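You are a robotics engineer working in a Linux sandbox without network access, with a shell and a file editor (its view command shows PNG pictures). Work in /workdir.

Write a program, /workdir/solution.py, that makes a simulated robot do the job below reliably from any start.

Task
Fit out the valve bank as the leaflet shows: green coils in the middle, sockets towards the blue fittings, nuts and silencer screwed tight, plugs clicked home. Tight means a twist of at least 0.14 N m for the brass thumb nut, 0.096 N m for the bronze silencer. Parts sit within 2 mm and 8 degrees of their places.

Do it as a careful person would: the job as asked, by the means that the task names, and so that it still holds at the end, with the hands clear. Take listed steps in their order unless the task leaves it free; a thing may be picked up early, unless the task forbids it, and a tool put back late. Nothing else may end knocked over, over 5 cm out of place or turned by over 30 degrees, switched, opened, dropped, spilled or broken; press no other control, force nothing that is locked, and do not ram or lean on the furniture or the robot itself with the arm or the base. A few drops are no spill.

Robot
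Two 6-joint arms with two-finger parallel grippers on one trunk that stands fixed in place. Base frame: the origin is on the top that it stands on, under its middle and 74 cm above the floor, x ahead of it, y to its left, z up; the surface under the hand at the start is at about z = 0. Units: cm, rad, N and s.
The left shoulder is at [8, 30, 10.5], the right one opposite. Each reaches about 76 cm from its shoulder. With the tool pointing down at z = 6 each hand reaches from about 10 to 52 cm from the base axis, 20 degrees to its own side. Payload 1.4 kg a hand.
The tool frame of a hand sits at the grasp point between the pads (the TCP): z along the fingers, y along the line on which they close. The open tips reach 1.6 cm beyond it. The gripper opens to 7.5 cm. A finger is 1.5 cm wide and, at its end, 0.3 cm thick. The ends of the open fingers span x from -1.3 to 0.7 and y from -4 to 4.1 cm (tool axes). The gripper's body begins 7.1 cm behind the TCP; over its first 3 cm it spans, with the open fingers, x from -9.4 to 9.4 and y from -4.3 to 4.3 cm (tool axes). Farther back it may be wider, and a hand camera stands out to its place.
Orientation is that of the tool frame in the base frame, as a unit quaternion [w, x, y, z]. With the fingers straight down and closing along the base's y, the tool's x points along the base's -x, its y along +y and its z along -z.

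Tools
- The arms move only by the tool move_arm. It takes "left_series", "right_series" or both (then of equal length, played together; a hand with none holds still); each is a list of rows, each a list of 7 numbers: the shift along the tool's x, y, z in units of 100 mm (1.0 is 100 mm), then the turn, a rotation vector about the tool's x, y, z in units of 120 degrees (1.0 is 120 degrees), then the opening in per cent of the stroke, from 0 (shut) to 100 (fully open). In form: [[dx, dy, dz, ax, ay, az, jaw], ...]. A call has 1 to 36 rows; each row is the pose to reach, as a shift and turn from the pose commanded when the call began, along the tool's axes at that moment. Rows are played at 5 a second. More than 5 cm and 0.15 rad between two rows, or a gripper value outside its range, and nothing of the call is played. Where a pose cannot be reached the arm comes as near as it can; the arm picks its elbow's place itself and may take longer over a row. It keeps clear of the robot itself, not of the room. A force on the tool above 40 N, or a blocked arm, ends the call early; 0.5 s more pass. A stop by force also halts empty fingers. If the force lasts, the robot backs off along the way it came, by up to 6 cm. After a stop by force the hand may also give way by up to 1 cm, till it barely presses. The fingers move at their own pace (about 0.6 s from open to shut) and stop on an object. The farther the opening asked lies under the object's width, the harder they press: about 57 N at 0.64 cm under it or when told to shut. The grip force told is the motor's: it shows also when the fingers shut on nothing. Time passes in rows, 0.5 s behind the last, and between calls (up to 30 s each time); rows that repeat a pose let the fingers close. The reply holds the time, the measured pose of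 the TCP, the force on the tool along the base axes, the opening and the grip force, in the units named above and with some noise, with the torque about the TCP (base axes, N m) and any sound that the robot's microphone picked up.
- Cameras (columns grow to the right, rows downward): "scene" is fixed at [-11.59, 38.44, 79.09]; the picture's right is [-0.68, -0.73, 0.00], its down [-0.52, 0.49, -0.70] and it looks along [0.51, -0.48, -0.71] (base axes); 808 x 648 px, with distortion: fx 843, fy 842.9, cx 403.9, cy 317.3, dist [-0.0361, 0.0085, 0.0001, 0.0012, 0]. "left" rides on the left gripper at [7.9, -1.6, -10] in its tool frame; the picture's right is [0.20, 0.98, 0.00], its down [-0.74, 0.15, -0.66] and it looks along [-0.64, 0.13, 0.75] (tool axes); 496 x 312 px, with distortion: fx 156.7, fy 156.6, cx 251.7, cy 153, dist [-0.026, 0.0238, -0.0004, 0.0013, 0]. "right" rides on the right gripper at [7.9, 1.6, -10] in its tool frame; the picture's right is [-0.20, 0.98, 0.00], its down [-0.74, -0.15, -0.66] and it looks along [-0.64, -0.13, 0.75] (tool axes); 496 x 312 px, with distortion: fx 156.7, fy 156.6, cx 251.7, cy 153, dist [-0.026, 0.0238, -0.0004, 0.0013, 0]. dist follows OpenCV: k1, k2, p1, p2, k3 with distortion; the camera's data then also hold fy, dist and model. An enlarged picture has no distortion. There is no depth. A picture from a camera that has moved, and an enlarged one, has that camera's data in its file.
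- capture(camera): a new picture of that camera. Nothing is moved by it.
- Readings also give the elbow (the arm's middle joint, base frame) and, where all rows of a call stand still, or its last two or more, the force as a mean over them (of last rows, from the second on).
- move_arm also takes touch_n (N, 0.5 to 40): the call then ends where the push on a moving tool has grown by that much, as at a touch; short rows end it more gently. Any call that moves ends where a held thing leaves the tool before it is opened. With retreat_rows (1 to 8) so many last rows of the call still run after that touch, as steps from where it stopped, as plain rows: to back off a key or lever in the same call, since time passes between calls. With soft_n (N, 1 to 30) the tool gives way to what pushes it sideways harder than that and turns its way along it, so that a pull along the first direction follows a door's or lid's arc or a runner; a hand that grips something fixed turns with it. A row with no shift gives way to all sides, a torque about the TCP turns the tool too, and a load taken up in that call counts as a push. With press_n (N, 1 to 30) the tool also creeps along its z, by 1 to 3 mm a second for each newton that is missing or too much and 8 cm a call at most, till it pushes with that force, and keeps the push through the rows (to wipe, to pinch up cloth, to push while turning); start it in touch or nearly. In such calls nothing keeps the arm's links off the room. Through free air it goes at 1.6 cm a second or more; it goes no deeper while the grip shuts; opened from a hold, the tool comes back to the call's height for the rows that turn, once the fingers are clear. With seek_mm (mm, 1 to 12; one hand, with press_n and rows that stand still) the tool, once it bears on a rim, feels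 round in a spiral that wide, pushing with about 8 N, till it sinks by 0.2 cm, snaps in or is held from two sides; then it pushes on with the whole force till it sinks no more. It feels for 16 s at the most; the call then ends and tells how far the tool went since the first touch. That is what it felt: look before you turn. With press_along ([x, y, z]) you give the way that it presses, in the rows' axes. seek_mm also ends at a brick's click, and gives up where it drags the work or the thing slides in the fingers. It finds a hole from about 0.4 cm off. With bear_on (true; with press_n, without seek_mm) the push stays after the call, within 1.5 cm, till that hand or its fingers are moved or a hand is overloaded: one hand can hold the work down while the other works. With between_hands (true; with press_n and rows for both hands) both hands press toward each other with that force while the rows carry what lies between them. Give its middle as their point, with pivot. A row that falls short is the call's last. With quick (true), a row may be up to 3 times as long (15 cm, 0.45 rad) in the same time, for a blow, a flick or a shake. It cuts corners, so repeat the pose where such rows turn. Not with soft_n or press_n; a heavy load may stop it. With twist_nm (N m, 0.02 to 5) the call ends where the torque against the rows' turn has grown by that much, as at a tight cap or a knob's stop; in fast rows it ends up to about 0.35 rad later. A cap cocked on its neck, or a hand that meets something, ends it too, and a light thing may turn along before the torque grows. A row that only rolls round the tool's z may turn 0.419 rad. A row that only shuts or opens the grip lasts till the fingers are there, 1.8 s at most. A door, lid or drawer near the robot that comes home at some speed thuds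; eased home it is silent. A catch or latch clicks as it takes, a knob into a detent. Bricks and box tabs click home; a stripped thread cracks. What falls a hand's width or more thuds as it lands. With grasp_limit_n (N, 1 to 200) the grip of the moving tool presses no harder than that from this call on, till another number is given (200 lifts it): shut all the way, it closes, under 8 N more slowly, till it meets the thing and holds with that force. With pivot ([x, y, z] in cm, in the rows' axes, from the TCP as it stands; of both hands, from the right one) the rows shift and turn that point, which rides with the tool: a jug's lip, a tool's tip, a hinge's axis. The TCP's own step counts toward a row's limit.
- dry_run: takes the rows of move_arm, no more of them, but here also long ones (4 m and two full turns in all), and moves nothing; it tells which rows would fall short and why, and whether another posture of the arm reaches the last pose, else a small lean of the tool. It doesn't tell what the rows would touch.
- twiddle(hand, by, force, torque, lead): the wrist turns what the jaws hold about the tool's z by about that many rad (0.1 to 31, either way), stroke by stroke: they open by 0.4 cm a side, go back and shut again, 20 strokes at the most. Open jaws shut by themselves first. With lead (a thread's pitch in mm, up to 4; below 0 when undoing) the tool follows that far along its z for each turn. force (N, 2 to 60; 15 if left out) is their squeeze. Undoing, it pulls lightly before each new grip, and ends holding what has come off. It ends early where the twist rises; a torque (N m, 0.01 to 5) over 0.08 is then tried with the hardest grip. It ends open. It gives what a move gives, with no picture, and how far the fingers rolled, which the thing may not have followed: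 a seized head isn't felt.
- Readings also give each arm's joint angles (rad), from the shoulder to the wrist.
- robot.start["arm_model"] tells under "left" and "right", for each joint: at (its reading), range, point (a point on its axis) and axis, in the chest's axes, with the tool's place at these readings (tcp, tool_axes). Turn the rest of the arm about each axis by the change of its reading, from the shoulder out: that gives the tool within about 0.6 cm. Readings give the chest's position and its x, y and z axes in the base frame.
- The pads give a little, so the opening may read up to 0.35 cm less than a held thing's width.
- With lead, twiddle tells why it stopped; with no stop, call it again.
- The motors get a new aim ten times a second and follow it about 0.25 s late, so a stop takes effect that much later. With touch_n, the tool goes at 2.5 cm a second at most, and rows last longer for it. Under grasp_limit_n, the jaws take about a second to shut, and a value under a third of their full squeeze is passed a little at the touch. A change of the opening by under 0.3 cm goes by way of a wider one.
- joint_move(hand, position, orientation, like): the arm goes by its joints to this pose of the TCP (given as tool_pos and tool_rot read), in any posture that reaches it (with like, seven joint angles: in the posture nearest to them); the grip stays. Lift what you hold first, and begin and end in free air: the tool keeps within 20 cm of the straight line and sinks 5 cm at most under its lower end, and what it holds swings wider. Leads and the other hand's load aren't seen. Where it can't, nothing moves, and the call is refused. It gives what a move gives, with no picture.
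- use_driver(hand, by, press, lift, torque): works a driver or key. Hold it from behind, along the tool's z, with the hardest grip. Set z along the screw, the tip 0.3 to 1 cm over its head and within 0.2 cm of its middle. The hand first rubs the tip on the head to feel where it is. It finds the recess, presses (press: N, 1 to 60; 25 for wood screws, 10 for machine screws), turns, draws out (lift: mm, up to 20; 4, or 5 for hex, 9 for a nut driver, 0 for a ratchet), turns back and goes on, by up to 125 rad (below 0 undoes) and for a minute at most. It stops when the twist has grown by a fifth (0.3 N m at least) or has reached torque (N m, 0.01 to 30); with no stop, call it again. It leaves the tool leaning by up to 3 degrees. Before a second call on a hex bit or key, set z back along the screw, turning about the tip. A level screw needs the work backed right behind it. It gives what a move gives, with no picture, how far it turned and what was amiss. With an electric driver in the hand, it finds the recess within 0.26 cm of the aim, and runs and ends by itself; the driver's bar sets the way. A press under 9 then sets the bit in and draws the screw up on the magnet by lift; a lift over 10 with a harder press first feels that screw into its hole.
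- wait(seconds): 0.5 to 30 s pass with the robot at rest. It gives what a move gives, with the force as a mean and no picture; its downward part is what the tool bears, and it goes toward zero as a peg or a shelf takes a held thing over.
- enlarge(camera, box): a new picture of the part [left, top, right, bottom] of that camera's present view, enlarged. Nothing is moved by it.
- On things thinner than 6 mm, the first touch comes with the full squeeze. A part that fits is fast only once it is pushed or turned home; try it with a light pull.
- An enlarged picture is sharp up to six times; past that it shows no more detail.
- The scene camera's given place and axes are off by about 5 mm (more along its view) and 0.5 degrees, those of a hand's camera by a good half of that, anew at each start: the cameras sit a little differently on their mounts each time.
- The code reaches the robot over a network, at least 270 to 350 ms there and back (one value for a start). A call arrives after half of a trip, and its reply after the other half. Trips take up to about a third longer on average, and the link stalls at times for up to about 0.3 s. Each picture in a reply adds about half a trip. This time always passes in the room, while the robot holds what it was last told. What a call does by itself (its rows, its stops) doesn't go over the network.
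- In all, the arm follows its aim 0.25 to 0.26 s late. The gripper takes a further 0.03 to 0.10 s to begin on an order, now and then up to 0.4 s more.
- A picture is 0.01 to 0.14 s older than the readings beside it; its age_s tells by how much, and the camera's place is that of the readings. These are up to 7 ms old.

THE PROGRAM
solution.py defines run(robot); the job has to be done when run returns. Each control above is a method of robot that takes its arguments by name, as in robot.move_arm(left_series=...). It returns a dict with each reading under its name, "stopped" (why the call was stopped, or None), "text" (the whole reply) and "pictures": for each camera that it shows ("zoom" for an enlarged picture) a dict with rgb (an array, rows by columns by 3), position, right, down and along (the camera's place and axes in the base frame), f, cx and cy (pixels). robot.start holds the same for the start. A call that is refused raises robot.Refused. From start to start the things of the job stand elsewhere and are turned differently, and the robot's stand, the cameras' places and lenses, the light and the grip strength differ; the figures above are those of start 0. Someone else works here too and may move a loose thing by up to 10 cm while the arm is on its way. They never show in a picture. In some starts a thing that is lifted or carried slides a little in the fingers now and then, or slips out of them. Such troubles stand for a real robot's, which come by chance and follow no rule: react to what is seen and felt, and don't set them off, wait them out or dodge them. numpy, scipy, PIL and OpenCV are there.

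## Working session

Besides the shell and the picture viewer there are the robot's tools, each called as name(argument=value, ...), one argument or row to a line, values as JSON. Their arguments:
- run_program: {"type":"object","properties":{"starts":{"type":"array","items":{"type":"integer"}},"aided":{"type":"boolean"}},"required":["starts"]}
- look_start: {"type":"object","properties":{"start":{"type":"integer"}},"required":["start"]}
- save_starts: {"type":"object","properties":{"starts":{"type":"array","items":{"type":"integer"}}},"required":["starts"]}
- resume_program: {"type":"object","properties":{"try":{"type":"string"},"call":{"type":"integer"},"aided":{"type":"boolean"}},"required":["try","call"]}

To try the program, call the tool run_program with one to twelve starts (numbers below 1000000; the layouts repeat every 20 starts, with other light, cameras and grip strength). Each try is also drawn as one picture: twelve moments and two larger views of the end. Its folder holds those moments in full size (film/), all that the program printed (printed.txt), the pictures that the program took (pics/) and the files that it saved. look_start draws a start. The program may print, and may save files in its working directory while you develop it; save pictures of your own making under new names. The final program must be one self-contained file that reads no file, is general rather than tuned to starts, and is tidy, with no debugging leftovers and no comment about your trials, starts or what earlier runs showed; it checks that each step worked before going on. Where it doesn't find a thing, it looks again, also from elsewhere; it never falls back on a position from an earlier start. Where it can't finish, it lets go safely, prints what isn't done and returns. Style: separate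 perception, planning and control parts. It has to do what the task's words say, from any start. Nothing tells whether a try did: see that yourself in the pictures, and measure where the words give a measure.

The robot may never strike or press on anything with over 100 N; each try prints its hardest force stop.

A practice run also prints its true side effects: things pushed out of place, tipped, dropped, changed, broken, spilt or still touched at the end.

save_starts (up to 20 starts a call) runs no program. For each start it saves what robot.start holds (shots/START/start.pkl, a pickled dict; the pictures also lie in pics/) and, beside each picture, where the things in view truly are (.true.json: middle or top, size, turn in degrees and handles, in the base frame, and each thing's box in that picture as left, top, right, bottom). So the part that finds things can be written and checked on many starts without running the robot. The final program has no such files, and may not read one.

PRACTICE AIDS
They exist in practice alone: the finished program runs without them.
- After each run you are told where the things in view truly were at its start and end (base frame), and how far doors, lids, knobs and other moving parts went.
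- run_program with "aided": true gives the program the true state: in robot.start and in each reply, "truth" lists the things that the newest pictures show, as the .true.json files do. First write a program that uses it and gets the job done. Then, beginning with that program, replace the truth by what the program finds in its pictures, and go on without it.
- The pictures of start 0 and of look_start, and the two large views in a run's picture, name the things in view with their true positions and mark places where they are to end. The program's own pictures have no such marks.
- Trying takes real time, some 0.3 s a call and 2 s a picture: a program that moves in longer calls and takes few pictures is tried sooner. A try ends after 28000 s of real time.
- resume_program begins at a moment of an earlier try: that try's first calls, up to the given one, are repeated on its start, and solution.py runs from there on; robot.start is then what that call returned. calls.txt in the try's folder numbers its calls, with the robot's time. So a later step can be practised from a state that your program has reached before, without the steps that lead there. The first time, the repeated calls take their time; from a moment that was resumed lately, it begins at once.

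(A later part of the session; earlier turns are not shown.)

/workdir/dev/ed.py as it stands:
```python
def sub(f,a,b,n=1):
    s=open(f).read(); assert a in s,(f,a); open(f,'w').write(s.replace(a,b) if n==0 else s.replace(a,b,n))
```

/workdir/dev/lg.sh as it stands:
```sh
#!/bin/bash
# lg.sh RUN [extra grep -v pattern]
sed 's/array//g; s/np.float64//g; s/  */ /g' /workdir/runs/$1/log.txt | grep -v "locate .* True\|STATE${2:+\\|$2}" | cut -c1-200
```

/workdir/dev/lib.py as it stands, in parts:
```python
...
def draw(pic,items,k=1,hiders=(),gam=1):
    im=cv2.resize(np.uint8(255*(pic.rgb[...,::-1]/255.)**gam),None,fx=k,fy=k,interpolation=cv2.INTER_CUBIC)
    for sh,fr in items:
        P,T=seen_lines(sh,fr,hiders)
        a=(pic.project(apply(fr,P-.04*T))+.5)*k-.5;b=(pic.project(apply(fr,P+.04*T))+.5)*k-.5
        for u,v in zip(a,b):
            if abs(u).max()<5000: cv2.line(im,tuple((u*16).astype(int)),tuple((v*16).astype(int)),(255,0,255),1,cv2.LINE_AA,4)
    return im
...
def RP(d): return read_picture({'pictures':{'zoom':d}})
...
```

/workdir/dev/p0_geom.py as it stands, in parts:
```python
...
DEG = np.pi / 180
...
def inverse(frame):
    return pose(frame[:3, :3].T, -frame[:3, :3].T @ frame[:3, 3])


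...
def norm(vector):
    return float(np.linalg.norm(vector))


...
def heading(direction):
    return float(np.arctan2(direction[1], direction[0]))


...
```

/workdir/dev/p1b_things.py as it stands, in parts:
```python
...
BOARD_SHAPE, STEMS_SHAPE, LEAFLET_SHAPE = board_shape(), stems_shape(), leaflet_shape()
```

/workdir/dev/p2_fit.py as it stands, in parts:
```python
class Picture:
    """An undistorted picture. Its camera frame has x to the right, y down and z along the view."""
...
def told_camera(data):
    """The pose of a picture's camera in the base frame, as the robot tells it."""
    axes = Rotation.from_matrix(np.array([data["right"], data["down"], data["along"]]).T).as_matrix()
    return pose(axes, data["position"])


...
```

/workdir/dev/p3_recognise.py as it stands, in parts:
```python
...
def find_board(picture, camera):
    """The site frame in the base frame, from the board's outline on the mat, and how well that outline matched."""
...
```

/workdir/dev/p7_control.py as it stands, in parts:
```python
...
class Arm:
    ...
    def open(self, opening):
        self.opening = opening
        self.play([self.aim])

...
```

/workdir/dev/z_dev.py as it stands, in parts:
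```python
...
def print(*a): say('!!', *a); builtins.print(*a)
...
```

run_program(
  starts=[20,33,36,37,39,29,30,22],
  aided=true,
)

```text
start 20: the program ran to its end; ended at 1611 s after 787 calls; force stops 0; side effects: none; picture: runs/026_start20/film.png
truly, at the start (base frame, cm): black valve coil middle [29.9, 11.0, 3.0], turned -90.0 degrees; green valve coil middle [29.9, 17.5, 3.0], turned -90.0 degrees; green valve coil middle [39.8, 11.2, 3.0], turned 15.0 degrees; black valve coil middle [41.4, 17.5, 3.0], turned -90.0 degrees; brass thumb nut middle [37.6, -10.0, 2.2], turned 94.0 degrees; brass thumb nut middle [20.0, -23.8, 0.7], turned 127.0 degrees; brass thumb nut middle [37.5, -22.4, 2.2], turned 103.0 degrees; brass thumb nut middle [41.6, -33.3, 2.2], turned 53.0 degrees; orange indicator plug middle [30.2, -26.5, 3.2], turned 116.0 degrees; orange indicator plug middle [48.5, -17.7, 3.2], turned 26.0 degrees; orange indicator plug middle [51.6, -26.3, 1.1], turned -30.0 degrees; orange indicator plug middle [19.2, -30.2, 1.7], turned 159.0 degrees; bronze silencer middle [23.4, -28.0, 3.3], turned 152.0 degrees; blue work shirt middle [32.6, 38.8, 4.4], its own corners (two of the hem, then the upper outer ends) [[23.3, 38.0, 0.3], [33.6, 40.5, 0.2], [24.5, 26.4, 1.2], [25.8, 44.7, 0.1]], the middle of its top edge [43.4, 35.6, 0.5], 12% lying open; grey work shirt middle [33.8, -52.1, 4.6], its own corners (two of the hem, then the upper outer ends) [[43.3, -56.3, 0.2], [40.4, -54.5, 0.2], [43.5, -48.2, 3.1], [43.3, -49.4, 0.4]], the middle of its top edge [28.0, -49.9, 8.0], 12% lying open; valve board middle [35.9, -7.5, 1.4], turned -90.0 degrees
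truly, at the end (base frame, cm): black valve coil middle [30.7, 2.9, 5.5], turned -90.0 degrees; green valve coil middle [30.6, -2.3, 5.5], turned -91.0 degrees; green valve coil middle [30.6, -7.5, 5.5], turned -90.0 degrees; black valve coil middle [30.6, -12.7, 5.5], turned -90.0 degrees; brass thumb nut middle [32.1, -7.5, 7.7], turned 117.0 degrees; brass thumb nut middle [32.1, -12.7, 7.7], turned -20.0 degrees; brass thumb nut middle [32.1, -2.3, 7.7], turned 14.0 degrees; brass thumb nut middle [32.1, 2.9, 7.7], turned 52.0 degrees; orange indicator plug middle [28.9, 2.9, 6.4], turned 90.0 degrees; orange indicator plug middle [28.9, -2.3, 6.4], turned -90.0 degrees; orange indicator plug middle [28.8, -12.7, 6.4], turned -179.0 degrees; orange indicator plug middle [28.8, -7.5, 6.4], turned -90.0 degrees; bronze silencer middle [32.1, -18.1, 5.0], turned 60.0 degrees; blue work shirt middle [32.6, 38.8, 4.4], its own corners (two of the hem, then the upper outer ends) [[23.3, 38.0, 0.3], [33.6, 40.5, 0.2], [24.5, 26.4, 1.2], [25.8, 44.7, 0.1]], the middle of its top edge [43.4, 35.6, 0.5], 12% lying open; grey work shirt middle [33.8, -52.1, 4.6], its own corners (two of the hem, then the upper outer ends) [[43.3, -56.3, 0.2], [40.4, -54.5, 0.2], [43.5, -48.2, 3.1], [43.3, -49.4, 0.4]], the middle of its top edge [28.0, -49.9, 8.0], 12% lying open; valve manifold middle [29.8, -7.5, 4.8], turned -90.0 degrees
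coil 2: the green coil does not go into its seat
nut 2: the nut is not where it was
The valve bank is fitted out.

start 33: the program ran to its end; ended at 1573 s after 791 calls; force stops 0; side effects: none; picture: runs/026_start33/film.png
truly, at the start (base frame, cm): black valve coil middle [24.9, 21.0, 3.0], turned -90.0 degrees; green valve coil middle [24.9, 27.5, 3.0], turned -90.0 degrees; green valve coil middle [36.4, 21.0, 3.0], turned -90.0 degrees; black valve coil middle [34.2, 27.5, 3.0], turned -173.0 degrees; brass thumb nut middle [41.2, 13.8, 2.2], turned 34.0 degrees; brass thumb nut middle [33.4, -1.3, 2.2], turned 57.0 degrees; brass thumb nut middle [40.9, -5.1, 2.2], turned 178.0 degrees; brass thumb nut middle [34.8, -22.9, 2.2], turned 156.0 degrees; orange indicator plug middle [22.1, -27.7, 1.7], turned -3.0 degrees; orange indicator plug middle [28.7, -19.1, 3.2], turned -121.0 degrees; orange indicator plug middle [39.2, -27.6, 1.1], turned -173.0 degrees; orange indicator plug middle [38.4, -1.4, 3.2], turned -178.0 degrees; bronze silencer middle [36.2, -27.5, 1.8], turned 125.0 degrees; grey work shirt middle [28.8, -42.1, 4.6], its own corners (two of the hem, then the upper outer ends) [[38.3, -46.3, 0.2], [35.4, -44.5, 0.2], [38.5, -38.2, 3.1], [38.3, -39.4, 0.4]], the middle of its top edge [23.0, -39.9, 8.0], 12% lying open; blue work shirt middle [27.6, 48.8, 4.4], its own corners (two of the hem, then the upper outer ends) [[18.3, 48.0, 0.3], [28.6, 50.5, 0.2], [19.5, 36.4, 1.2], [20.8, 54.7, 0.1]], the middle of its top edge [38.4, 45.6, 0.5], 12% lying open; valve board middle [30.9, 2.5, 1.4], turned -90.0 degrees
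truly, at the end (base frame, cm): black valve coil middle [25.7, 12.9, 5.5], turned -90.0 degrees; green valve coil middle [25.6, 7.7, 5.5], turned -91.0 degrees; green valve coil middle [25.6, 2.5, 5.5], turned -89.0 degrees; black valve coil middle [25.7, -2.7, 5.5], turned -90.0 degrees; brass thumb nut middle [27.1, 12.9, 7.7], turned 114.0 degrees; brass thumb nut middle [27.1, 7.7, 7.7], turned 29.0 degrees; brass thumb nut middle [27.1, -2.7, 7.7], turned -30.0 degrees; brass thumb nut middle [27.1, 2.5, 7.7], turned 22.0 degrees; orange indicator plug middle [23.9, 7.7, 6.3], turned 92.0 degrees; orange indicator plug middle [23.8, 2.4, 6.4], turned -179.0 degrees; orange indicator plug middle [23.9, -2.7, 6.4], turned -89.0 degrees; orange indicator plug middle [23.9, 12.9, 6.4], turned -91.0 degrees; bronze silencer middle [27.1, -8.1, 5.0], turned 92.0 degrees; grey work shirt middle [28.8, -42.1, 4.6], its own corners (two of the hem, then the upper outer ends) [[38.3, -46.3, 0.2], [35.4, -44.5, 0.2], [38.8, -38.0, 1.2], [38.4, -39.5, 0.4]], the middle of its top edge [22.8, -39.8, 7.8], 12% lying open; blue work shirt middle [27.6, 48.8, 4.4], its own corners (two of the hem, then the upper outer ends) [[18.3, 48.0, 0.3], [28.6, 50.5, 0.2], [19.5, 36.4, 1.2], [20.8, 54.7, 0.1]], the middle of its top edge [38.4, 45.6, 0.5], 12% lying open; valve manifold middle [24.8, 2.5, 4.8], turned -90.0 degrees
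The valve bank is fitted out.

start 36: the program ran to its end; ended at 1543 s after 779 calls; force stops 0; side effects: none; picture: runs/026_start36/film.png
truly, at the start (base frame, cm): black valve coil middle [24.9, 26.0, 3.0], turned -90.0 degrees; green valve coil middle [24.9, 32.5, 3.0], turned -90.0 degrees; green valve coil middle [36.4, 26.0, 3.0], turned -90.0 degrees; black valve coil middle [36.4, 33.9, 3.0], turned 140.0 degrees; brass thumb nut middle [35.0, 3.7, 2.2], turned 70.0 degrees; brass thumb nut middle [45.2, -6.4, 1.2], turned 164.0 degrees; brass thumb nut middle [26.2, -9.4, 2.2], turned 24.0 degrees; brass thumb nut middle [22.6, -22.2, 0.7], turned -166.0 degrees; orange indicator plug middle [41.7, -14.6, 3.2], turned 38.0 degrees; orange indicator plug middle [21.5, -14.5, 3.2], turned -54.0 degrees; orange indicator plug middle [33.2, -2.2, 3.2], turned 92.0 degrees; orange indicator plug middle [38.8, -19.2, 3.2], turned -146.0 degrees; bronze silencer middle [17.6, -21.2, 1.8], turned -97.0 degrees; grey work shirt middle [28.8, -37.1, 4.6], its own corners (two of the hem, then the upper outer ends) [[38.3, -41.3, 0.2], [35.4, -39.5, 0.2], [38.5, -33.2, 3.1], [38.3, -34.4, 0.4]], the middle of its top edge [23.0, -34.9, 8.0], 12% lying open; valve board middle [30.9, 7.5, 1.4], turned -90.0 degrees; valve manifold middle [24.7, 7.5, 4.8], turned -90.0 degrees
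truly, at the end (base frame, cm): black valve coil middle [25.6, 17.9, 5.5], turned -90.0 degrees; green valve coil middle [25.6, 12.7, 5.5], turned -90.0 degrees; green valve coil middle [25.6, 7.5, 5.5], turned -90.0 degrees; black valve coil middle [25.6, 2.4, 5.5], turned -90.0 degrees; brass thumb nut middle [27.1, 17.9, 7.7], turned -51.0 degrees; brass thumb nut middle [27.1, 2.3, 7.7], turned 160.0 degrees; brass thumb nut middle [27.1, 12.7, 7.7], turned -87.0 degrees; brass thumb nut middle [27.1, 7.5, 7.7], turned -84.0 degrees; orange indicator plug middle [23.8, 7.5, 6.4], turned -90.0 degrees; orange indicator plug middle [23.9, 12.8, 6.4], turned -90.0 degrees; orange indicator plug middle [23.9, 17.9, 6.4], turned 90.0 degrees; orange indicator plug middle [23.8, 2.4, 6.3], turned 180.0 degrees; bronze silencer middle [27.1, -3.1, 5.0], turned -44.0 degrees; grey work shirt middle [28.8, -37.1, 4.6], its own corners (two of the hem, then the upper outer ends) [[38.3, -41.3, 0.2], [35.4, -39.5, 0.2], [38.5, -33.2, 3.0], [38.3, -34.4, 0.4]], the middle of its top edge [22.9, -34.9, 7.9], 12% lying open; blue work shirt middle [27.6, 53.8, 4.4], its own corners (two of the hem, then the upper outer ends) [[18.3, 53.0, 0.3], [28.6, 55.5, 0.2], [19.5, 41.4, 1.2], [20.8, 59.7, 0.1]], the middle of its top edge [38.4, 50.6, 0.5], 12% lying open; valve manifold middle [24.8, 7.5, 4.8], turned -90.0 degrees
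The valve bank is fitted out.

start 37: the program ran to its end; ended at 1646 s after 848 calls; force stops 0; side effects: none; picture: runs/026_start37/film.png
truly, at the start (base frame, cm): black valve coil middle [24.9, 16.0, 3.0], turned -90.0 degrees; green valve coil middle [23.1, 23.7, 3.0], turned -55.0 degrees; green valve coil middle [39.5, 13.3, 3.0], turned 131.0 degrees; black valve coil middle [36.4, 22.5, 3.0], turned -90.0 degrees; brass thumb nut middle [32.7, 1.1, 2.2], turned 140.0 degrees; brass thumb nut middle [33.5, -12.9, 2.2], turned 58.0 degrees; brass thumb nut middle [41.0, -25.8, 2.2], turned 79.0 degrees; brass thumb nut middle [26.1, -23.6, 2.2], turned -113.0 degrees; orange indicator plug middle [15.1, -26.4, 1.1], turned -90.0 degrees; orange indicator plug middle [33.4, -22.1, 3.2], turned -78.0 degrees; orange indicator plug middle [14.8, -20.1, 1.1], turned -88.0 degrees; orange indicator plug middle [28.9, -18.0, 3.2], turned -76.0 degrees; bronze silencer middle [46.7, -18.9, 0.9], turned -177.0 degrees; blue work shirt middle [27.6, 43.8, 4.4], its own corners (two of the hem, then the upper outer ends) [[18.3, 43.0, 0.3], [28.6, 45.5, 0.2], [19.5, 31.4, 1.2], [20.8, 49.7, 0.1]], the middle of its top edge [38.4, 40.6, 0.5], 12% lying open; grey work shirt middle [28.8, -47.1, 4.6], its own corners (two of the hem, then the upper outer ends) [[38.3, -51.3, 0.2], [35.4, -49.5, 0.2], [38.5, -43.2, 3.1], [38.3, -44.4, 0.4]], the middle of its top edge [23.0, -44.9, 8.0], 12% lying open; valve board middle [30.9, -2.5, 1.4], turned -90.0 degrees
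truly, at the end (base frame, cm): black valve coil middle [25.5, 8.0, 5.5], turned -90.0 degrees; green valve coil middle [25.6, -2.4, 5.5], turned -90.0 degrees; green valve coil middle [25.6, 2.7, 5.5], turned -90.0 degrees; black valve coil middle [25.5, -7.6, 5.5], turned -91.0 degrees; brass thumb nut middle [27.1, 7.9, 7.7], turned 123.0 degrees; brass thumb nut middle [27.1, 2.7, 7.7], turned 56.0 degrees; brass thumb nut middle [27.1, -2.5, 7.7], turned -55.0 degrees; brass thumb nut middle [27.1, -7.7, 7.7], turned -158.0 degrees; orange indicator plug middle [23.8, -7.6, 6.3], turned -90.0 degrees; orange indicator plug middle [23.8, 8.0, 6.4], turned -91.0 degrees; orange indicator plug middle [23.8, -2.4, 6.4], turned -91.0 degrees; orange indicator plug middle [23.8, 2.7, 6.4], turned -180.0 degrees; bronze silencer middle [27.1, -13.1, 5.0], turned 167.0 degrees; blue work shirt middle [27.6, 43.8, 4.4], its own corners (two of the hem, then the upper outer ends) [[18.3, 43.0, 0.3], [28.6, 45.5, 0.2], [19.5, 31.4, 1.2], [20.8, 49.7, 0.1]], the middle of its top edge [38.4, 40.6, 0.5], 12% lying open; grey work shirt middle [28.7, -47.1, 4.6], its own corners (two of the hem, then the upper outer ends) [[38.3, -51.3, 0.2], [35.4, -49.5, 0.2], [38.4, -43.4, 2.9], [38.3, -44.5, 0.4]], the middle of its top edge [22.9, -44.9, 7.9], 12% lying open; valve manifold middle [24.7, -2.5, 4.8], turned -90.0 degrees
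plug 1: the plug is not where it was
silencer: the silencer is not in the hand as it should be
The valve bank is fitted out.

start 39: the program ran to its end; ended at 1938 s after 963 calls; force stops 0; side effects: none; picture: runs/026_start39/film.png
truly, at the start (base frame, cm): black valve coil middle [29.9, 21.0, 3.0], turned -90.0 degrees; green valve coil middle [29.9, 27.5, 3.0], turned -90.0 degrees; green valve coil middle [41.4, 21.0, 3.0], turned -90.0 degrees; black valve coil middle [40.0, 27.4, 3.0], turned -155.0 degrees; brass thumb nut middle [48.8, 28.4, 2.2], turned 81.0 degrees; brass thumb nut middle [44.8, -10.9, 2.2], turned -67.0 degrees; brass thumb nut middle [21.1, -12.1, 0.7], turned 31.0 degrees; brass thumb nut middle [37.2, 15.0, 2.2], turned 107.0 degrees; orange indicator plug middle [33.4, -19.8, 3.2], turned 134.0 degrees; orange indicator plug middle [46.1, -17.1, 3.2], turned -169.0 degrees; orange indicator plug middle [51.4, -12.0, 1.3], turned -168.0 degrees; orange indicator plug middle [20.2, -19.1, 1.1], turned 94.0 degrees; bronze silencer middle [39.4, -10.5, 3.3], turned 131.0 degrees; grey work shirt middle [33.8, -42.1, 4.6], its own corners (two of the hem, then the upper outer ends) [[43.3, -46.3, 0.2], [40.4, -44.5, 0.2], [43.5, -38.2, 3.1], [43.3, -39.4, 0.4]], the middle of its top edge [28.0, -39.9, 8.0], 12% lying open; blue work shirt middle [32.6, 48.8, 4.4], its own corners (two of the hem, then the upper outer ends) [[23.3, 48.0, 0.3], [33.6, 50.5, 0.2], [24.5, 36.4, 1.2], [25.8, 54.7, 0.1]], the middle of its top edge [43.4, 45.6, 0.5], 12% lying open; valve board middle [35.9, 2.5, 1.4], turned -90.0 degrees
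truly, at the end (base frame, cm): black valve coil middle [30.7, 13.0, 5.5], turned -90.0 degrees; green valve coil middle [30.7, 7.7, 5.5], turned -90.0 degrees; green valve coil middle [30.7, 2.6, 5.5], turned -90.0 degrees; black valve coil middle [30.6, -2.6, 5.5], turned -90.0 degrees; brass thumb nut middle [32.1, 13.0, 7.7], turned -155.0 degrees; brass thumb nut middle [32.1, 2.6, 7.7], turned 162.0 degrees; brass thumb nut middle [32.1, -2.6, 7.7], turned 50.0 degrees; brass thumb nut middle [32.1, 7.8, 7.7], turned 76.0 degrees; orange indicator plug middle [29.0, 7.7, 6.3], turned 93.0 degrees; orange indicator plug middle [28.9, 12.9, 6.4], turned -177.0 degrees; orange indicator plug middle [28.8, -2.6, 6.4], turned -180.0 degrees; orange indicator plug middle [28.9, 2.6, 6.4], turned 1.0 degrees; bronze silencer middle [32.1, -8.0, 5.0], turned 106.0 degrees; grey work shirt middle [33.8, -42.1, 4.6], its own corners (two of the hem, then the upper outer ends) [[43.3, -46.3, 0.2], [40.4, -44.5, 0.2], [43.5, -38.2, 3.1], [43.3, -39.4, 0.4]], the middle of its top edge [28.0, -39.9, 8.0], 12% lying open; blue work shirt middle [32.6, 48.8, 4.4], its own corners (two of the hem, then the upper outer ends) [[23.3, 48.0, 0.3], [33.6, 50.5, 0.2], [24.5, 36.4, 1.2], [25.8, 54.7, 0.1]], the middle of its top edge [43.4, 45.6, 0.5], 12% lying open; valve manifold middle [29.8, 2.6, 4.8], turned -90.0 degrees
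The valve bank is fitted out.

start 29: the program ran to its end; ended at 1577 s after 776 calls; force stops 0; side effects: none; picture: runs/026_start29/film.png
truly, at the start (base frame, cm): black valve coil middle [23.0, 19.5, 3.0], turned -109.0 degrees; green valve coil middle [24.9, 27.5, 3.0], turned -90.0 degrees; green valve coil middle [36.4, 21.0, 3.0], turned -90.0 degrees; black valve coil middle [44.1, 24.9, 3.0], turned 24.0 degrees; brass thumb nut middle [44.5, 31.7, 0.7], turned -81.0 degrees; brass thumb nut middle [37.0, -12.1, 2.2], turned 123.0 degrees; brass thumb nut middle [36.3, 6.5, 2.2], turned 71.0 degrees; brass thumb nut middle [38.6, 0.6, 2.2], turned 93.0 degrees; orange indicator plug middle [32.9, -7.6, 3.2], turned -19.0 degrees; orange indicator plug middle [13.2, -22.5, 1.7], turned -142.0 degrees; orange indicator plug middle [18.6, -15.9, 3.2], turned -89.0 degrees; orange indicator plug middle [32.0, 9.8, 3.2], turned -71.0 degrees; bronze silencer middle [39.9, -20.2, 3.3], turned -136.0 degrees; grey work shirt middle [28.8, -42.1, 4.6], its own corners (two of the hem, then the upper outer ends) [[38.3, -46.3, 0.2], [35.4, -44.5, 0.2], [38.5, -38.2, 3.1], [38.3, -39.4, 0.4]], the middle of its top edge [23.0, -39.9, 8.0], 12% lying open; blue work shirt middle [27.6, 48.8, 4.4], its own corners (two of the hem, then the upper outer ends) [[18.3, 48.0, 0.3], [28.6, 50.5, 0.2], [19.5, 36.4, 1.2], [20.8, 54.7, 0.1]], the middle of its top edge [38.4, 45.6, 0.5], 12% lying open; valve board middle [30.9, 2.5, 1.4], turned -90.0 degrees
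truly, at the end (base frame, cm): black valve coil middle [25.6, -2.7, 5.5], turned -89.0 degrees; green valve coil middle [25.7, 7.7, 5.5], turned -90.0 degrees; green valve coil middle [25.6, 2.5, 5.5], turned -90.0 degrees; black valve coil middle [25.7, 12.8, 5.5], turned -90.0 degrees; brass thumb nut middle [27.1, -2.7, 7.7], turned -142.0 degrees; brass thumb nut middle [27.1, 2.5, 7.7], turned -32.0 degrees; brass thumb nut middle [27.1, 12.9, 7.7], turned 89.0 degrees; brass thumb nut middle [27.1, 7.7, 7.7], turned -178.0 degrees; orange indicator plug middle [23.9, 7.6, 6.3], turned 0.0 degrees; orange indicator plug middle [24.0, -2.8, 6.3], turned -1.0 degrees; orange indicator plug middle [23.9, 12.8, 6.4], turned 0.0 degrees; orange indicator plug middle [23.9, 2.5, 6.4], turned -91.0 degrees; bronze silencer middle [27.1, -8.1, 5.0], turned -149.0 degrees; grey work shirt middle [28.8, -42.1, 4.6], its own corners (two of the hem, then the upper outer ends) [[38.3, -46.3, 0.2], [35.4, -44.5, 0.2], [38.5, -38.2, 3.1], [38.3, -39.4, 0.4]], the middle of its top edge [23.0, -39.9, 8.0], 12% lying open; blue work shirt middle [27.6, 48.8, 4.4], its own corners (two of the hem, then the upper outer ends) [[18.3, 48.0, 0.3], [28.6, 50.5, 0.2], [19.5, 36.4, 1.2], [20.8, 54.7, 0.1]], the middle of its top edge [38.4, 45.6, 0.5], 12% lying open; valve manifold middle [24.8, 2.5, 4.8], turned -90.0 degrees
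plug 4: the plug is not where it was
The valve bank is fitted out.

start 30: the program ran to its end; ended at 1621 s after 793 calls; force stops 0; side effects: none; picture: runs/026_start30/film.png
truly, at the start (base frame, cm): black valve coil middle [29.9, 11.0, 3.0], turned -90.0 degrees; green valve coil middle [26.1, 17.5, 3.0], turned 104.0 degrees; green valve coil middle [45.0, 11.3, 3.0], turned -173.0 degrees; black valve coil middle [41.4, 17.5, 3.0], turned -90.0 degrees; brass thumb nut middle [52.0, 17.2, 0.7], turned 162.0 degrees; brass thumb nut middle [31.0, -24.8, 2.2], turned 168.0 degrees; brass thumb nut middle [37.3, -3.0, 2.2], turned 145.0 degrees; brass thumb nut middle [37.9, -25.0, 2.2], turned 9.0 degrees; orange indicator plug middle [41.7, -15.4, 3.2], turned -24.0 degrees; orange indicator plug middle [22.1, -38.6, 1.1], turned -34.0 degrees; orange indicator plug middle [44.6, -33.9, 3.2], turned -73.0 degrees; orange indicator plug middle [33.4, -39.2, 1.3], turned 97.0 degrees; bronze silencer middle [48.7, -26.8, 3.3], turned -30.0 degrees; blue work shirt middle [32.5, 38.8, 4.4], its own corners (two of the hem, then the upper outer ends) [[23.3, 38.0, 0.3], [33.6, 40.5, 0.2], [24.5, 26.4, 1.2], [25.8, 44.7, 0.1]], the middle of its top edge [43.4, 35.6, 0.5], 12% lying open; valve board middle [35.9, -7.5, 1.4], turned -90.0 degrees; grey work shirt middle [33.8, -52.1, 4.6], its own corners (two of the hem, then the upper outer ends) [[43.3, -56.3, 0.2], [40.4, -54.5, 0.2], [43.5, -48.1, 3.1], [43.3, -49.5, 0.4]], the middle of its top edge [28.0, -49.9, 8.0], 12% lying open
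truly, at the end (base frame, cm): black valve coil middle [30.6, 2.9, 5.5], turned -90.0 degrees; green valve coil middle [30.6, -7.5, 5.5], turned -90.0 degrees; green valve coil middle [30.6, -2.3, 5.5], turned -91.0 degrees; black valve coil middle [30.6, -12.7, 5.5], turned -90.0 degrees; brass thumb nut middle [32.1, 2.9, 7.7], turned 59.0 degrees; brass thumb nut middle [32.1, -7.5, 7.7], turned 163.0 degrees; brass thumb nut middle [32.1, -12.7, 7.7], turned 177.0 degrees; brass thumb nut middle [32.1, -2.3, 7.7], turned -34.0 degrees; orange indicator plug middle [28.9, -2.3, 6.3], turned -90.0 degrees; orange indicator plug middle [28.9, -7.5, 6.3], turned -90.0 degrees; orange indicator plug middle [28.9, 2.9, 6.3], turned 180.0 degrees; orange indicator plug middle [28.8, -12.7, 6.3], turned 0.0 degrees; bronze silencer middle [32.1, -18.1, 5.0], turned -164.0 degrees; blue work shirt middle [32.6, 38.8, 4.4], its own corners (two of the hem, then the upper outer ends) [[23.3, 38.0, 0.3], [33.6, 40.5, 0.2], [24.5, 26.4, 1.2], [25.8, 44.7, 0.1]], the middle of its top edge [43.4, 35.6, 0.5], 12% lying open; grey work shirt middle [33.7, -52.1, 4.6], its own corners (two of the hem, then the upper outer ends) [[43.3, -56.3, 0.2], [40.4, -54.5, 0.2], [43.4, -47.6, 3.5], [43.3, -49.5, 0.4]], the middle of its top edge [27.6, -49.8, 7.7], 13% lying open; valve manifold middle [29.7, -7.5, 4.8], turned -90.0 degrees
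plug 3: the plug is not in the hand as it should be
The valve bank is fitted out.

start 22: the program ran to its end; ended at 274 s after 148 calls; force stops 0; side effects: none; picture: runs/026_start22/film.png
truly, at the start (base frame, cm): black valve coil middle [24.9, 16.0, 3.0], turned -90.0 degrees; green valve coil middle [16.0, 24.2, 1.5], turned -2.0 degrees; green valve coil middle [40.6, 15.9, 3.0], turned 149.0 degrees; black valve coil middle [43.4, 28.6, 1.5], turned 71.0 degrees; brass thumb nut middle [39.6, -16.6, 2.2], turned -141.0 degrees; brass thumb nut middle [32.6, 22.2, 2.2], turned 140.0 degrees; brass thumb nut middle [41.3, -9.6, 2.2], turned 148.0 degrees; brass thumb nut middle [35.4, 4.5, 2.2], turned 117.0 degrees; orange indicator plug middle [36.1, -27.2, 3.2], turned 121.0 degrees; orange indicator plug middle [18.3, -22.0, 3.2], turned -48.0 degrees; orange indicator plug middle [19.6, -33.8, 1.1], turned -175.0 degrees; orange indicator plug middle [42.8, -28.0, 3.2], turned 170.0 degrees; bronze silencer middle [26.2, -21.0, 3.3], turned -83.0 degrees; blue work shirt middle [27.6, 43.8, 4.4], its own corners (two of the hem, then the upper outer ends) [[18.3, 43.0, 0.3], [28.6, 45.5, 0.2], [19.5, 31.4, 1.2], [20.8, 49.7, 0.1]], the middle of its top edge [38.4, 40.6, 0.5], 12% lying open; grey work shirt middle [28.8, -47.1, 4.6], its own corners (two of the hem, then the upper outer ends) [[38.3, -51.3, 0.2], [35.4, -49.5, 0.2], [38.5, -43.2, 3.1], [38.3, -44.4, 0.4]], the middle of its top edge [23.0, -44.9, 8.0], 12% lying open; valve leaflet middle [56.8, -6.9, 13.3], turned -89.0 degrees
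truly, at the end (base frame, cm): black valve coil middle [25.4, 13.1, 3.0], turned -90.0 degrees; green valve coil middle [40.6, 15.9, 3.0], turned 149.0 degrees; black valve coil middle [43.4, 28.6, 1.5], turned 71.0 degrees; brass thumb nut middle [39.6, -16.6, 2.2], turned -141.0 degrees; brass thumb nut middle [32.6, 22.2, 2.2], turned 140.0 degrees; brass thumb nut middle [41.3, -9.6, 2.2], turned 148.0 degrees; brass thumb nut middle [35.4, 4.5, 2.2], turned 117.0 degrees; orange indicator plug middle [36.1, -27.2, 3.2], turned 121.0 degrees; orange indicator plug middle [18.3, -22.0, 3.2], turned -48.0 degrees; orange indicator plug middle [19.6, -33.8, 1.1], turned -175.0 degrees; orange indicator plug middle [42.8, -28.0, 3.2], turned 170.0 degrees; bronze silencer middle [26.2, -21.0, 3.3], turned -83.0 degrees; blue work shirt middle [27.6, 43.8, 4.4], its own corners (two of the hem, then the upper outer ends) [[18.3, 43.0, 0.3], [28.6, 45.5, 0.2], [19.5, 31.4, 1.2], [20.8, 49.7, 0.1]], the middle of its top edge [38.4, 40.6, 0.5], 12% lying open; grey work shirt middle [28.8, -47.1, 4.6], its own corners (two of the hem, then the upper outer ends) [[38.3, -51.3, 0.2], [35.4, -49.5, 0.2], [38.5, -43.2, 3.1], [38.3, -44.4, 0.4]], the middle of its top edge [23.0, -44.9, 8.0], 12% lying open; valve manifold middle [24.7, -2.5, 4.8], turned -90.0 degrees; valve board middle [30.9, -2.5, 1.4], turned -90.0 degrees
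coil 1: the black coil looks different each time
coil 1: the black coil does not sit as it should
coil 1: no hand can take the black coil
coil 1: no black coil is found that a hand can take
coil 1: no black coil is found that a hand can take
coil 1: no black coil is found that a hand can take
coil 1: no black coil is found that a hand can take
coil 1: no black coil is found that a hand can take
coil 1: no black coil is found that a hand can take
coil 1: no black coil is found that a hand can take
coil 1: no black coil is found that a hand can take
coil 1: no black coil is found that a hand can take
coil 1: no black coil is found that a hand can take
Not done: coil 1, coil 2, coil 3, coil 4, nut 1, nut 2, nut 3, nut 4, plug 1, plug 2, plug 3, plug 4, silencer.
```

```bash
cd /workdir/dev; ./lg.sh 026_start22 | sed -n '14,52p' | cut -c1-190; grep "locate" ../runs/026_start22/log.txt | sed -n '1,20p' | sed 's/  */ /g' | cut -c1-130
```

```text
28 35 Closeup 11 nut 2 [10.13 1.81 2.19] tilt 0 [0.75 0.71] 
33 48 locate right False 0.48 1110 [ 0.45 2.05 -0.34] [ 3.03 -1.88 -2.78] at [ -4.12 -12.06 17.06]
38 55 Closeup 12 black coil 0 [ 5. -45.27 1.49] tilt 0 [0.12 0.15] 
39 55 Closeup 13 plug 2 [ 11.33 -31.53 2. ] tilt 6 [0.88 0.57] 
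40 55 Closeup 14 plug 2 [ 18.53 -32.57 1.7 ] tilt 0 [0.82 0.46] 
41 55 Closeup 15 silencer 2 [ 0.88 -24.51 3.31] tilt 0 [0.68 0.56] 
42 55 Closeup 16 nut 2 [ 15.92 -13.08 2.2 ] tilt 0 [0.79 0.72] 
43 55 Closeup 17 nut 2 [ 14.2 -20.06 2.2 ] tilt 0 [0.81 0.7 ] 
47 79 locate right False 0.44 1060 [-0.13 0.04 -0.1 ] [-0.28 -0.61 -0.06] at [-11.86 -18.85 17.02]
47 79 survey missing [1, 0, 2, 0, 0] leaflet [ 21.8 -10.6] ['gre [-9. 22. 2.] 0 e5.2', 'gre [15. 13. 3.] 0 e5.1', 'nut [ 7. 19. 3.] 1 e5.2', 'nut [ 16. -12. 2.] 0 e2.6', 'bla [-2. 14. 5.] 12
47 79 route [-1.9 13.98 5.06] cost 0.29 left cpu 0.0
51 89 locate left False 0.29 379 [-0.21 0.07 0.05] [-0.3 0.2 -0.19] at [-3.27 14.44 9.96]
51 89 Closeup 18 black coil 1 [-0.11 11.91 6.75] tilt 18 [0.41 0.35] ('moved', ([ 1.79, -2.07, 1.69]), ([-17.52, 4.51, 175.11]))
51 89 route [-0.11 11.91 6.75] cost 34.42 right cpu 1.0
55 107 locate right False 0.38 640 [-0.19 -0.05 -0.63] [-0.61 -0.4 0.18] at [ 0.74 11.62 10.96]
55 107 Closeup 19 black coil 1 [-0.13 11.96 5.42] tilt 11 [0.42 0.55] ('moved', ([-0.02, 0.05, -1.33]), ([-3.34, 6.64, 0.88]))
55 107 route [-0.13 11.96 5.42] cost 38.28 right cpu 0.0
58 114 locate right False 0.33 701 [-0.15 -0.11 -0.41] [ 0.2 -0.97 -0.19] at [ 0.81 11.76 9.54]
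58 114 Closeup 20 black coil 2 [-0.14 12.13 4.84] tilt 7 [0.48 0.59] ('moved', ([-0.01, 0.17, -0.58]), ([-1.21, 3.86, 0.72]))
58 114 route [-0.14 12.13 4.84] cost 0.46 left cpu 0.0
62 132 Closeup 21 black coil 2 [-0.5 13.42 3.22] tilt 1 [0.73 0.81] ('moved', ([-0.36, 1.29, -1.62]), ([-3.52, 4.8 , 1.53]))
62 132 route [-0.5 13.42 3.22] cost 1.42 left cpu 0.0
62 132 !! coil 1: the black coil looks different each time
65 137 # recovered; missing [1, 0, 2, 0, 0]
65 137 route [-0.5 13.42 3.22] cost 1.42 left cpu 0.0
68 142 locate left False 0.49 917 [-0.07 -0.06 0.08] [ 0.24 -0.37 0.06] at [ 0.86 14.01 8.3 ]
68 142 Closeup 22 black coil 2 [-0.51 13.42 3.03] tilt 0 [0.77 0.67] ('moved', ([-0. , 0. , -0.19]), ([0.12, 1.01, 0.54]))
68 142 route [-0.51 13.42 3.03] cost 4.62 left cpu 0.8
73 151 HeldCloseup 23 black coil 2 [ 0.54 -1.53 2. ] tilt 149 [0.77 0.68] ('moved', ([-0.04, -0.01, -0.03]), ([0.65, 0.68, 0.16]))
73 151 # picked left black coil [-0.51 13.42 3.03] lean 30 w 3.36 est [-0.7 13.51 5.67] err [ 0. -5.09 0.07] tilt 1 yaw -90.0
77 156 locate left False 0.37 839 [0.01 0. 0.1 ] [ 0.18 -0.12 0. ] at [ 1.56 11.1 12.11]
77 156 HeldCloseup 24 black coil 2 [ 0.53 -1.52 2.02] tilt 149 [0.8 0.67] ('moved', ([-0.01, 0.01, 0.02]), ([-0.03, -0.11, -0.07]))
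77 156 height 4.61 est [ 0.05 10.52 10.1 ] err [ 0.05 -5.08 -0. ] tilt 1 yaw -90.0
80 165 # lined [ 1.73 10.4 3.99] lean 31 est [ 0.11 10.51 9.65] err [ 0.11 -5.09 0.05] tilt 0 yaw -90.0
88 173 locate left False 0.48 1095 [-0.04 0. 0.06] [ 0.15 -0.26 -0.26] at [ 1.49 11.14 7.28]
88 173 HeldCloseup 25 black coil 2 [ 0.54 -1.52 2.01] tilt 149 [0.82 0.66] ('moved', ([ 0.01, -0. , -0.02]), ([0.11, 0.1 , 0.09]))
88 173 height -0.22 est [-0.02 10.58 5.27] err [ 0.08 -5.02 0.07] tilt 0 yaw -90.0
88 173 # inserted coil 1 est [-0.02 10.58 5.27] err [ 0.08 -5.02 0.07] tilt 0 yaw -90.0
93 178 SeatCloseup 26 black coil 0 [ 0.11 10.35 5.4 ] tilt 2 [0.25 0.26] ('moved', ([-0.1 , -0.05, -0.08]), ([-1.63, -1.43, 3.28]))
8 10 locate left True 0.54 1114 [ 1.82 1.2 -0.03] [-1.42 -1.28 -2.98] at [-2.04 13.2 16.87]
21 26 locate left False 0.41 316 [ 0.09 -0.42 0.03] [-0.2 0.3 -0.32] at [ 8.65 14.85 16.1 ]
23 31 locate left False 0.49 175 [ 0.73 -1.29 0.25] [-0.55 0.56 -0.23] at [ 7.07 26.93 19.02]
25 35 locate left True 0.54 1183 [0.02 0.4 0.18] [-0.57 -0.07 -0.19] at [-11.76 19.3 17.1 ]
33 48 locate right False 0.48 1110 [ 0.45 2.05 -0.34] [ 3.03 -1.88 -2.78] at [ -4.12 -12.06 17.06]
37 55 locate right True 0.56 282 [ 0.34 0.94 -0.02] [-0.06 -2.15 -3.35] at [ 9.26 -14.37 16.04]
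45 72 locate right True 0.58 277 [-0.47 0.1 0.1 ] [-0.16 -0.77 -0.07] at [ 6.96 -26.84 19.04]
47 79 locate right False 0.44 1060 [-0.13 0.04 -0.1 ] [-0.28 -0.61 -0.06] at [-11.86 -18.85 17.02]
51 89 locate left False 0.29 379 [-0.21 0.07 0.05] [-0.3 0.2 -0.19] at [-3.27 14.44 9.96]
55 107 locate right False 0.38 640 [-0.19 -0.05 -0.63] [-0.61 -0.4 0.18] at [ 0.74 11.62 10.96]
58 114 locate right False 0.33 701 [-0.15 -0.11 -0.41] [ 0.2 -0.97 -0.19] at [ 0.81 11.76 9.54]
62 132 locate left True 0.50 550 [-0.22 0.15 -0.01] [-0.14 0.08 -0.06] at [ 0.93 12.14 9.73]
65 137 locate left True 0.62 630 [ 0.01 -0.02 0.03] [-0.19 -0.06 -0. ] at [ 0.9 12.14 12.74]
68 142 locate left False 0.49 917 [-0.07 -0.06 0.08] [ 0.24 -0.37 0.06] at [ 0.86 14.01 8.3 ]
77 156 locate left False 0.37 839 [0.01 0. 0.1 ] [ 0.18 -0.12 0. ] at [ 1.56 11.1 12.11]
88 173 locate left False 0.48 1095 [-0.04 0. 0.06] [ 0.15 -0.26 -0.26] at [ 1.49 11.14 7.28]
93 178 locate left True 0.55 1570 [-0.04 -0.01 0.04] [ 0.21 -0.26 -0.14] at [ 1.44 11.11 9.54]
96 183 locate left True 0.56 965 [ 0.04 -0.07 0.1 ] [0.02 0.06 0.07] at [ 1.34 11.15 12.87]
100 194 locate left False 0.40 667 [ 0.05 -0.06 0.02] [ 0.05 0.18 -0.14] at [-0.08 14.15 11.54]
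103 203 locate left True 0.55 1112 [-0.04 0.02 -0.08] [ 0.16 0.07 -0.1 ] at [-0.63 11.5 10.15]
```

```bash
cd /workdir/dev; ls ../runs/026_start22/pics | head -5; cat > b1.py <<'EOF'
from lib import *
from PIL import Image
def load(f):
    d=json.load(open(f[:-4]+'.json')); d['rgb']=np.array(Image.open(f).convert('RGB')); return RP(d)
if __name__=='__main__':
  for r in sorted(glob.glob('/workdir/runs/026*')):
    f=sorted(glob.glob(r+'/pics/*zoom*.png'))[0]; P,C=load(f); F,s=find_board(P,C); L=pickle.load(open(r+'/log.pkl','rb'))
    fs=[l.split()[5] for l in open(r+'/log.txt') if ' locate ' in l]; fs=np.array(fs,float)
    print(r[-7:],F[:2,3]-L['site'][:2],'%.1f %.2f'%(heading(F[:3,0])/DEG,s),'supports',fs[:8],np.percentile(fs,[2,10,50]))
    if r.endswith('22'): cv2.imwrite('/workdir/v/a.png',draw(P,[(BOARD_SHAPE,inverse(C)@F)]))
EOF
python3 b1.py
```

```text
000_left.json
000_left.png
000_right.json
000_right.png
000_scene.json
start20 [0.15 0.64] -1.5 0.75 supports [0.85 0.86 0.91 0.85 0.85 0.93 0.95 0.84] [0.74 0.78 0.82]
start22 [1.16 6.79] -3.0 0.32 supports [0.54 0.41 0.49 0.54 0.48 0.56 0.58 0.44] [0.31 0.38 0.55]
start29 [-0.85 -0.5 ] 0.0 0.57 supports [0.82 0.87 0.89 0.8  0.86 0.93 0.94 0.8 ] [0.68 0.73 0.81]
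start30 [0.15 0.86] 1.5 0.61 supports [0.79 0.85 0.91 0.77 0.89 0.91 0.91 0.84] [0.72 0.78 0.81]
start33 [-1.35  0.5 ] 0.0 0.81 supports [0.75 0.87 0.87 0.76 0.81 0.91 0.89 0.79] [0.7  0.73 0.79]
start36 [-0.85  0.  ] 0.0 0.75 supports [0.82 0.9  0.82 0.79 0.83 0.92 0.9  0.81] [0.77 0.78 0.81]
start37 [ 0.15 -0.64] 1.5 0.79 supports [0.84 0.86 0.88 0.82 0.88 0.93 0.93 0.85] [0.73 0.76 0.82]
start39 [-0.85 -1.36] -1.5 0.74 supports [0.77 0.83 0.91 0.78 0.84 0.91 0.94 0.81] [0.73 0.76 0.8 ]
```

View /workdir/v/a.png

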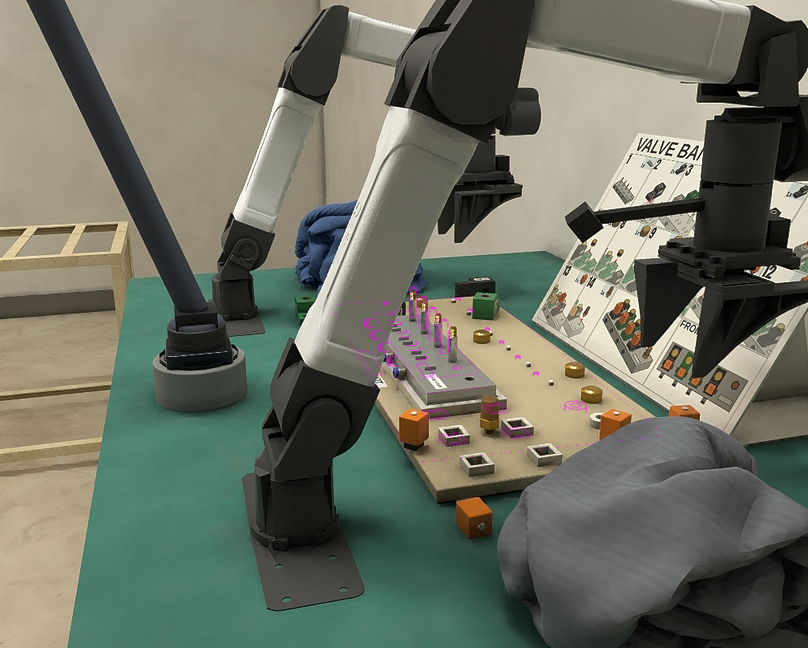

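save_starts(
  starts=[20,21,22,23,24,25,26,27,28,29,30,31,32,33,34,35,36,37,38,39],
)

```text
shots/20: start.pkl, pics/000_scene.true.json, pics/000_right.true.json, pics/000_left.true.json
shots/21: start.pkl, pics/000_scene.true.json, pics/000_right.true.json, pics/000_left.true.json
shots/22: start.pkl, pics/000_scene.true.json, pics/000_right.true.json, pics/000_left.true.json
shots/23: start.pkl, pics/000_scene.true.json, pics/000_right.true.json, pics/000_left.true.json
shots/24: start.pkl, pics/000_scene.true.json, pics/000_right.true.json, pics/000_left.true.json
shots/25: start.pkl, pics/000_scene.true.json, pics/000_right.true.json, pics/000_left.true.json
shots/26: start.pkl, pics/000_scene.true.json, pics/000_right.true.json, pics/000_left.true.json
shots/27: start.pkl, pics/000_scene.true.json, pics/000_right.true.json, pics/000_left.true.json
shots/28: start.pkl, pics/000_scene.true.json, pics/000_right.true.json, pics/000_left.true.json
shots/29: start.pkl, pics/000_scene.true.json, pics/000_right.true.json, pics/000_left.true.json
shots/30: start.pkl, pics/000_scene.true.json, pics/000_right.true.json, pics/000_left.true.json
shots/31: start.pkl, pics/000_scene.true.json, pics/000_right.true.json, pics/000_left.true.json
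shots/32: start.pkl, pics/000_scene.true.json, pics/000_right.true.json, pics/000_left.true.json
shots/33: start.pkl, pics/000_scene.true.json, pics/000_right.true.json, pics/000_left.true.json
shots/34: start.pkl, pics/000_scene.true.json, pics/000_right.true.json, pics/000_left.true.json
shots/35: start.pkl, pics/000_scene.true.json, pics/000_right.true.json, pics/000_left.true.json
shots/36: start.pkl, pics/000_scene.true.json, pics/000_right.true.json, pics/000_left.true.json
shots/37: start.pkl, pics/000_scene.true.json, pics/000_right.true.json, pics/000_left.true.json
shots/38: start.pkl, pics/000_scene.true.json, pics/000_right.true.json, pics/000_left.true.json
shots/39: start.pkl, pics/000_scene.true.json, pics/000_right.true.json, pics/000_left.true.json
```

save_starts(
  starts=[40,41,42,43,44,45,46,47,48,49,50,51,52,53,54,55,56,57,58,59],
)

```text
shots/40: start.pkl, pics/000_scene.true.json, pics/000_right.true.json, pics/000_left.true.json
shots/41: start.pkl, pics/000_scene.true.json, pics/000_right.true.json, pics/000_left.true.json
shots/42: start.pkl, pics/000_scene.true.json, pics/000_right.true.json, pics/000_left.true.json
shots/43: start.pkl, pics/000_scene.true.json, pics/000_right.true.json, pics/000_left.true.json
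shots/44: start.pkl, pics/000_scene.true.json, pics/000_right.true.json, pics/000_left.true.json
shots/45: start.pkl, pics/000_scene.true.json, pics/000_right.true.json, pics/000_left.true.json
shots/46: start.pkl, pics/000_scene.true.json, pics/000_right.true.json, pics/000_left.true.json
shots/47: start.pkl, pics/000_scene.true.json, pics/000_right.true.json, pics/000_left.true.json
shots/48: start.pkl, pics/000_scene.true.json, pics/000_right.true.json, pics/000_left.true.json
shots/49: start.pkl, pics/000_scene.true.json, pics/000_right.true.json, pics/000_left.true.json
shots/50: start.pkl, pics/000_scene.true.json, pics/000_right.true.json, pics/000_left.true.json
shots/51: start.pkl, pics/000_scene.true.json, pics/000_right.true.json, pics/000_left.true.json
shots/52: start.pkl, pics/000_scene.true.json, pics/000_right.true.json, pics/000_left.true.json
shots/53: start.pkl, pics/000_scene.true.json, pics/000_right.true.json, pics/000_left.true.json
shots/54: start.pkl, pics/000_scene.true.json, pics/000_right.true.json, pics/000_left.true.json
shots/55: start.pkl, pics/000_scene.true.json, pics/000_right.true.json, pics/000_left.true.json
shots/56: start.pkl, pics/000_scene.true.json, pics/000_right.true.json, pics/000_left.true.json
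shots/57: start.pkl, pics/000_scene.true.json, pics/000_right.true.json, pics/000_left.true.json
shots/58: start.pkl, pics/000_scene.true.json, pics/000_right.true.json, pics/000_left.true.json
shots/59: start.pkl, pics/000_scene.true.json, pics/000_right.true.json, pics/000_left.true.json
```

```bash
cd /workdir/dev; cat > b2.py <<'EOF'
from lib import *
def site_of(n):
    for m in (n%20,n%20+20,n%20+40):
        for f in glob.glob(f'/workdir/shots/{m}/pics/*.true.json'):
            d=json.load(open(f)); d=d if isinstance(d,list) else d['things']
            for t in d:
                if t['name']=='valve board': return np.array([t['centre'][0]-5.5,t['centre'][1]])
def pics(n):
    S=pickle.load(open(f'/workdir/shots/{n}/start.pkl','rb')); out=[]
    for k in('scene','left','right'):
        d=S['pictures'][k]; K=np.array([[d['f'],0,d['cx']],[0,d.get('fy',d['f']),d['cy']],[0,0,1]])
        out.append((Picture(cv2.undistort(np.asarray(d['rgb']),K,np.array(d.get('dist',[0]*5),float)),d['f'],(d['cx'],d['cy'])),told_camera(d)))
    return out
if __name__=='__main__':
  for n in range(60):
    V=pics(n); s=site_of(n); F,sc=find_board(*V[0]); e=F[:2,3]-s
    if norm(e)>1.8 or sc<.5: print(n,V[0][1][:3,3].round(0),e,'%.1f %.2f'%(heading(F[:3,0])/DEG,sc))
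EOF
python3 b2.py
```

```text
1 [-13. -74. 104.] [0.65 2.14] -1.5 0.51Traceback (most recent call last):
  File "/workdir/dev/b2.py", line 16, in <module>
    V=pics(n); s=site_of(n); F,sc=find_board(*V[0]); e=F[:2,3]-s
                                                       ~~~~~~~^~
TypeError: unsupported operand type(s) for -: 'float' and 'NoneType'
```

```bash
cd /workdir/dev; python3 - <<'EOF'
from ed import sub
sub('b2.py',"                if t['name']=='valve board': return np.array([t['centre'][0]-5.5,t['centre'][1]])","""                for nm,dx,dy in (('valve board',-5.5,0),('grey work shirt',-3.4,44.6),('blue work shirt',-2.2,-46.3)):
                    if t['name']==nm: return np.array([t['centre'][0]+dx,t['centre'][1]+dy])""")
EOF
python3 b2.py
```

```text
1 [-13. -74. 104.] [0.65 2.14] -1.5 0.51
7 [-14.  75. 103.] [0.15 0.64] -1.5 0.50
8 [-16.  -1. 127.] [ 2.65 -0.86] -1.5 0.71
13 [-73. -93. 104.] [-2.35 -1.36] -1.5 0.51
22 [ -1. -86.  35.] [1.16 6.79] -3.0 0.32
34 [ 9. 75. 38.] [-1.35  3.  ] 0.0 0.58
50 [  5. -84.  48.] [0.25 0.64] -1.5 0.45
51 [-11.   2. 132.] [-1.85 -1.14] 1.5 0.75
53 [  7.  -1. 101.] [-1.85 -1.  ] 0.0 0.82
54 [-2. -1. 93.] [-0.85 -0.64] 1.5 0.36
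```

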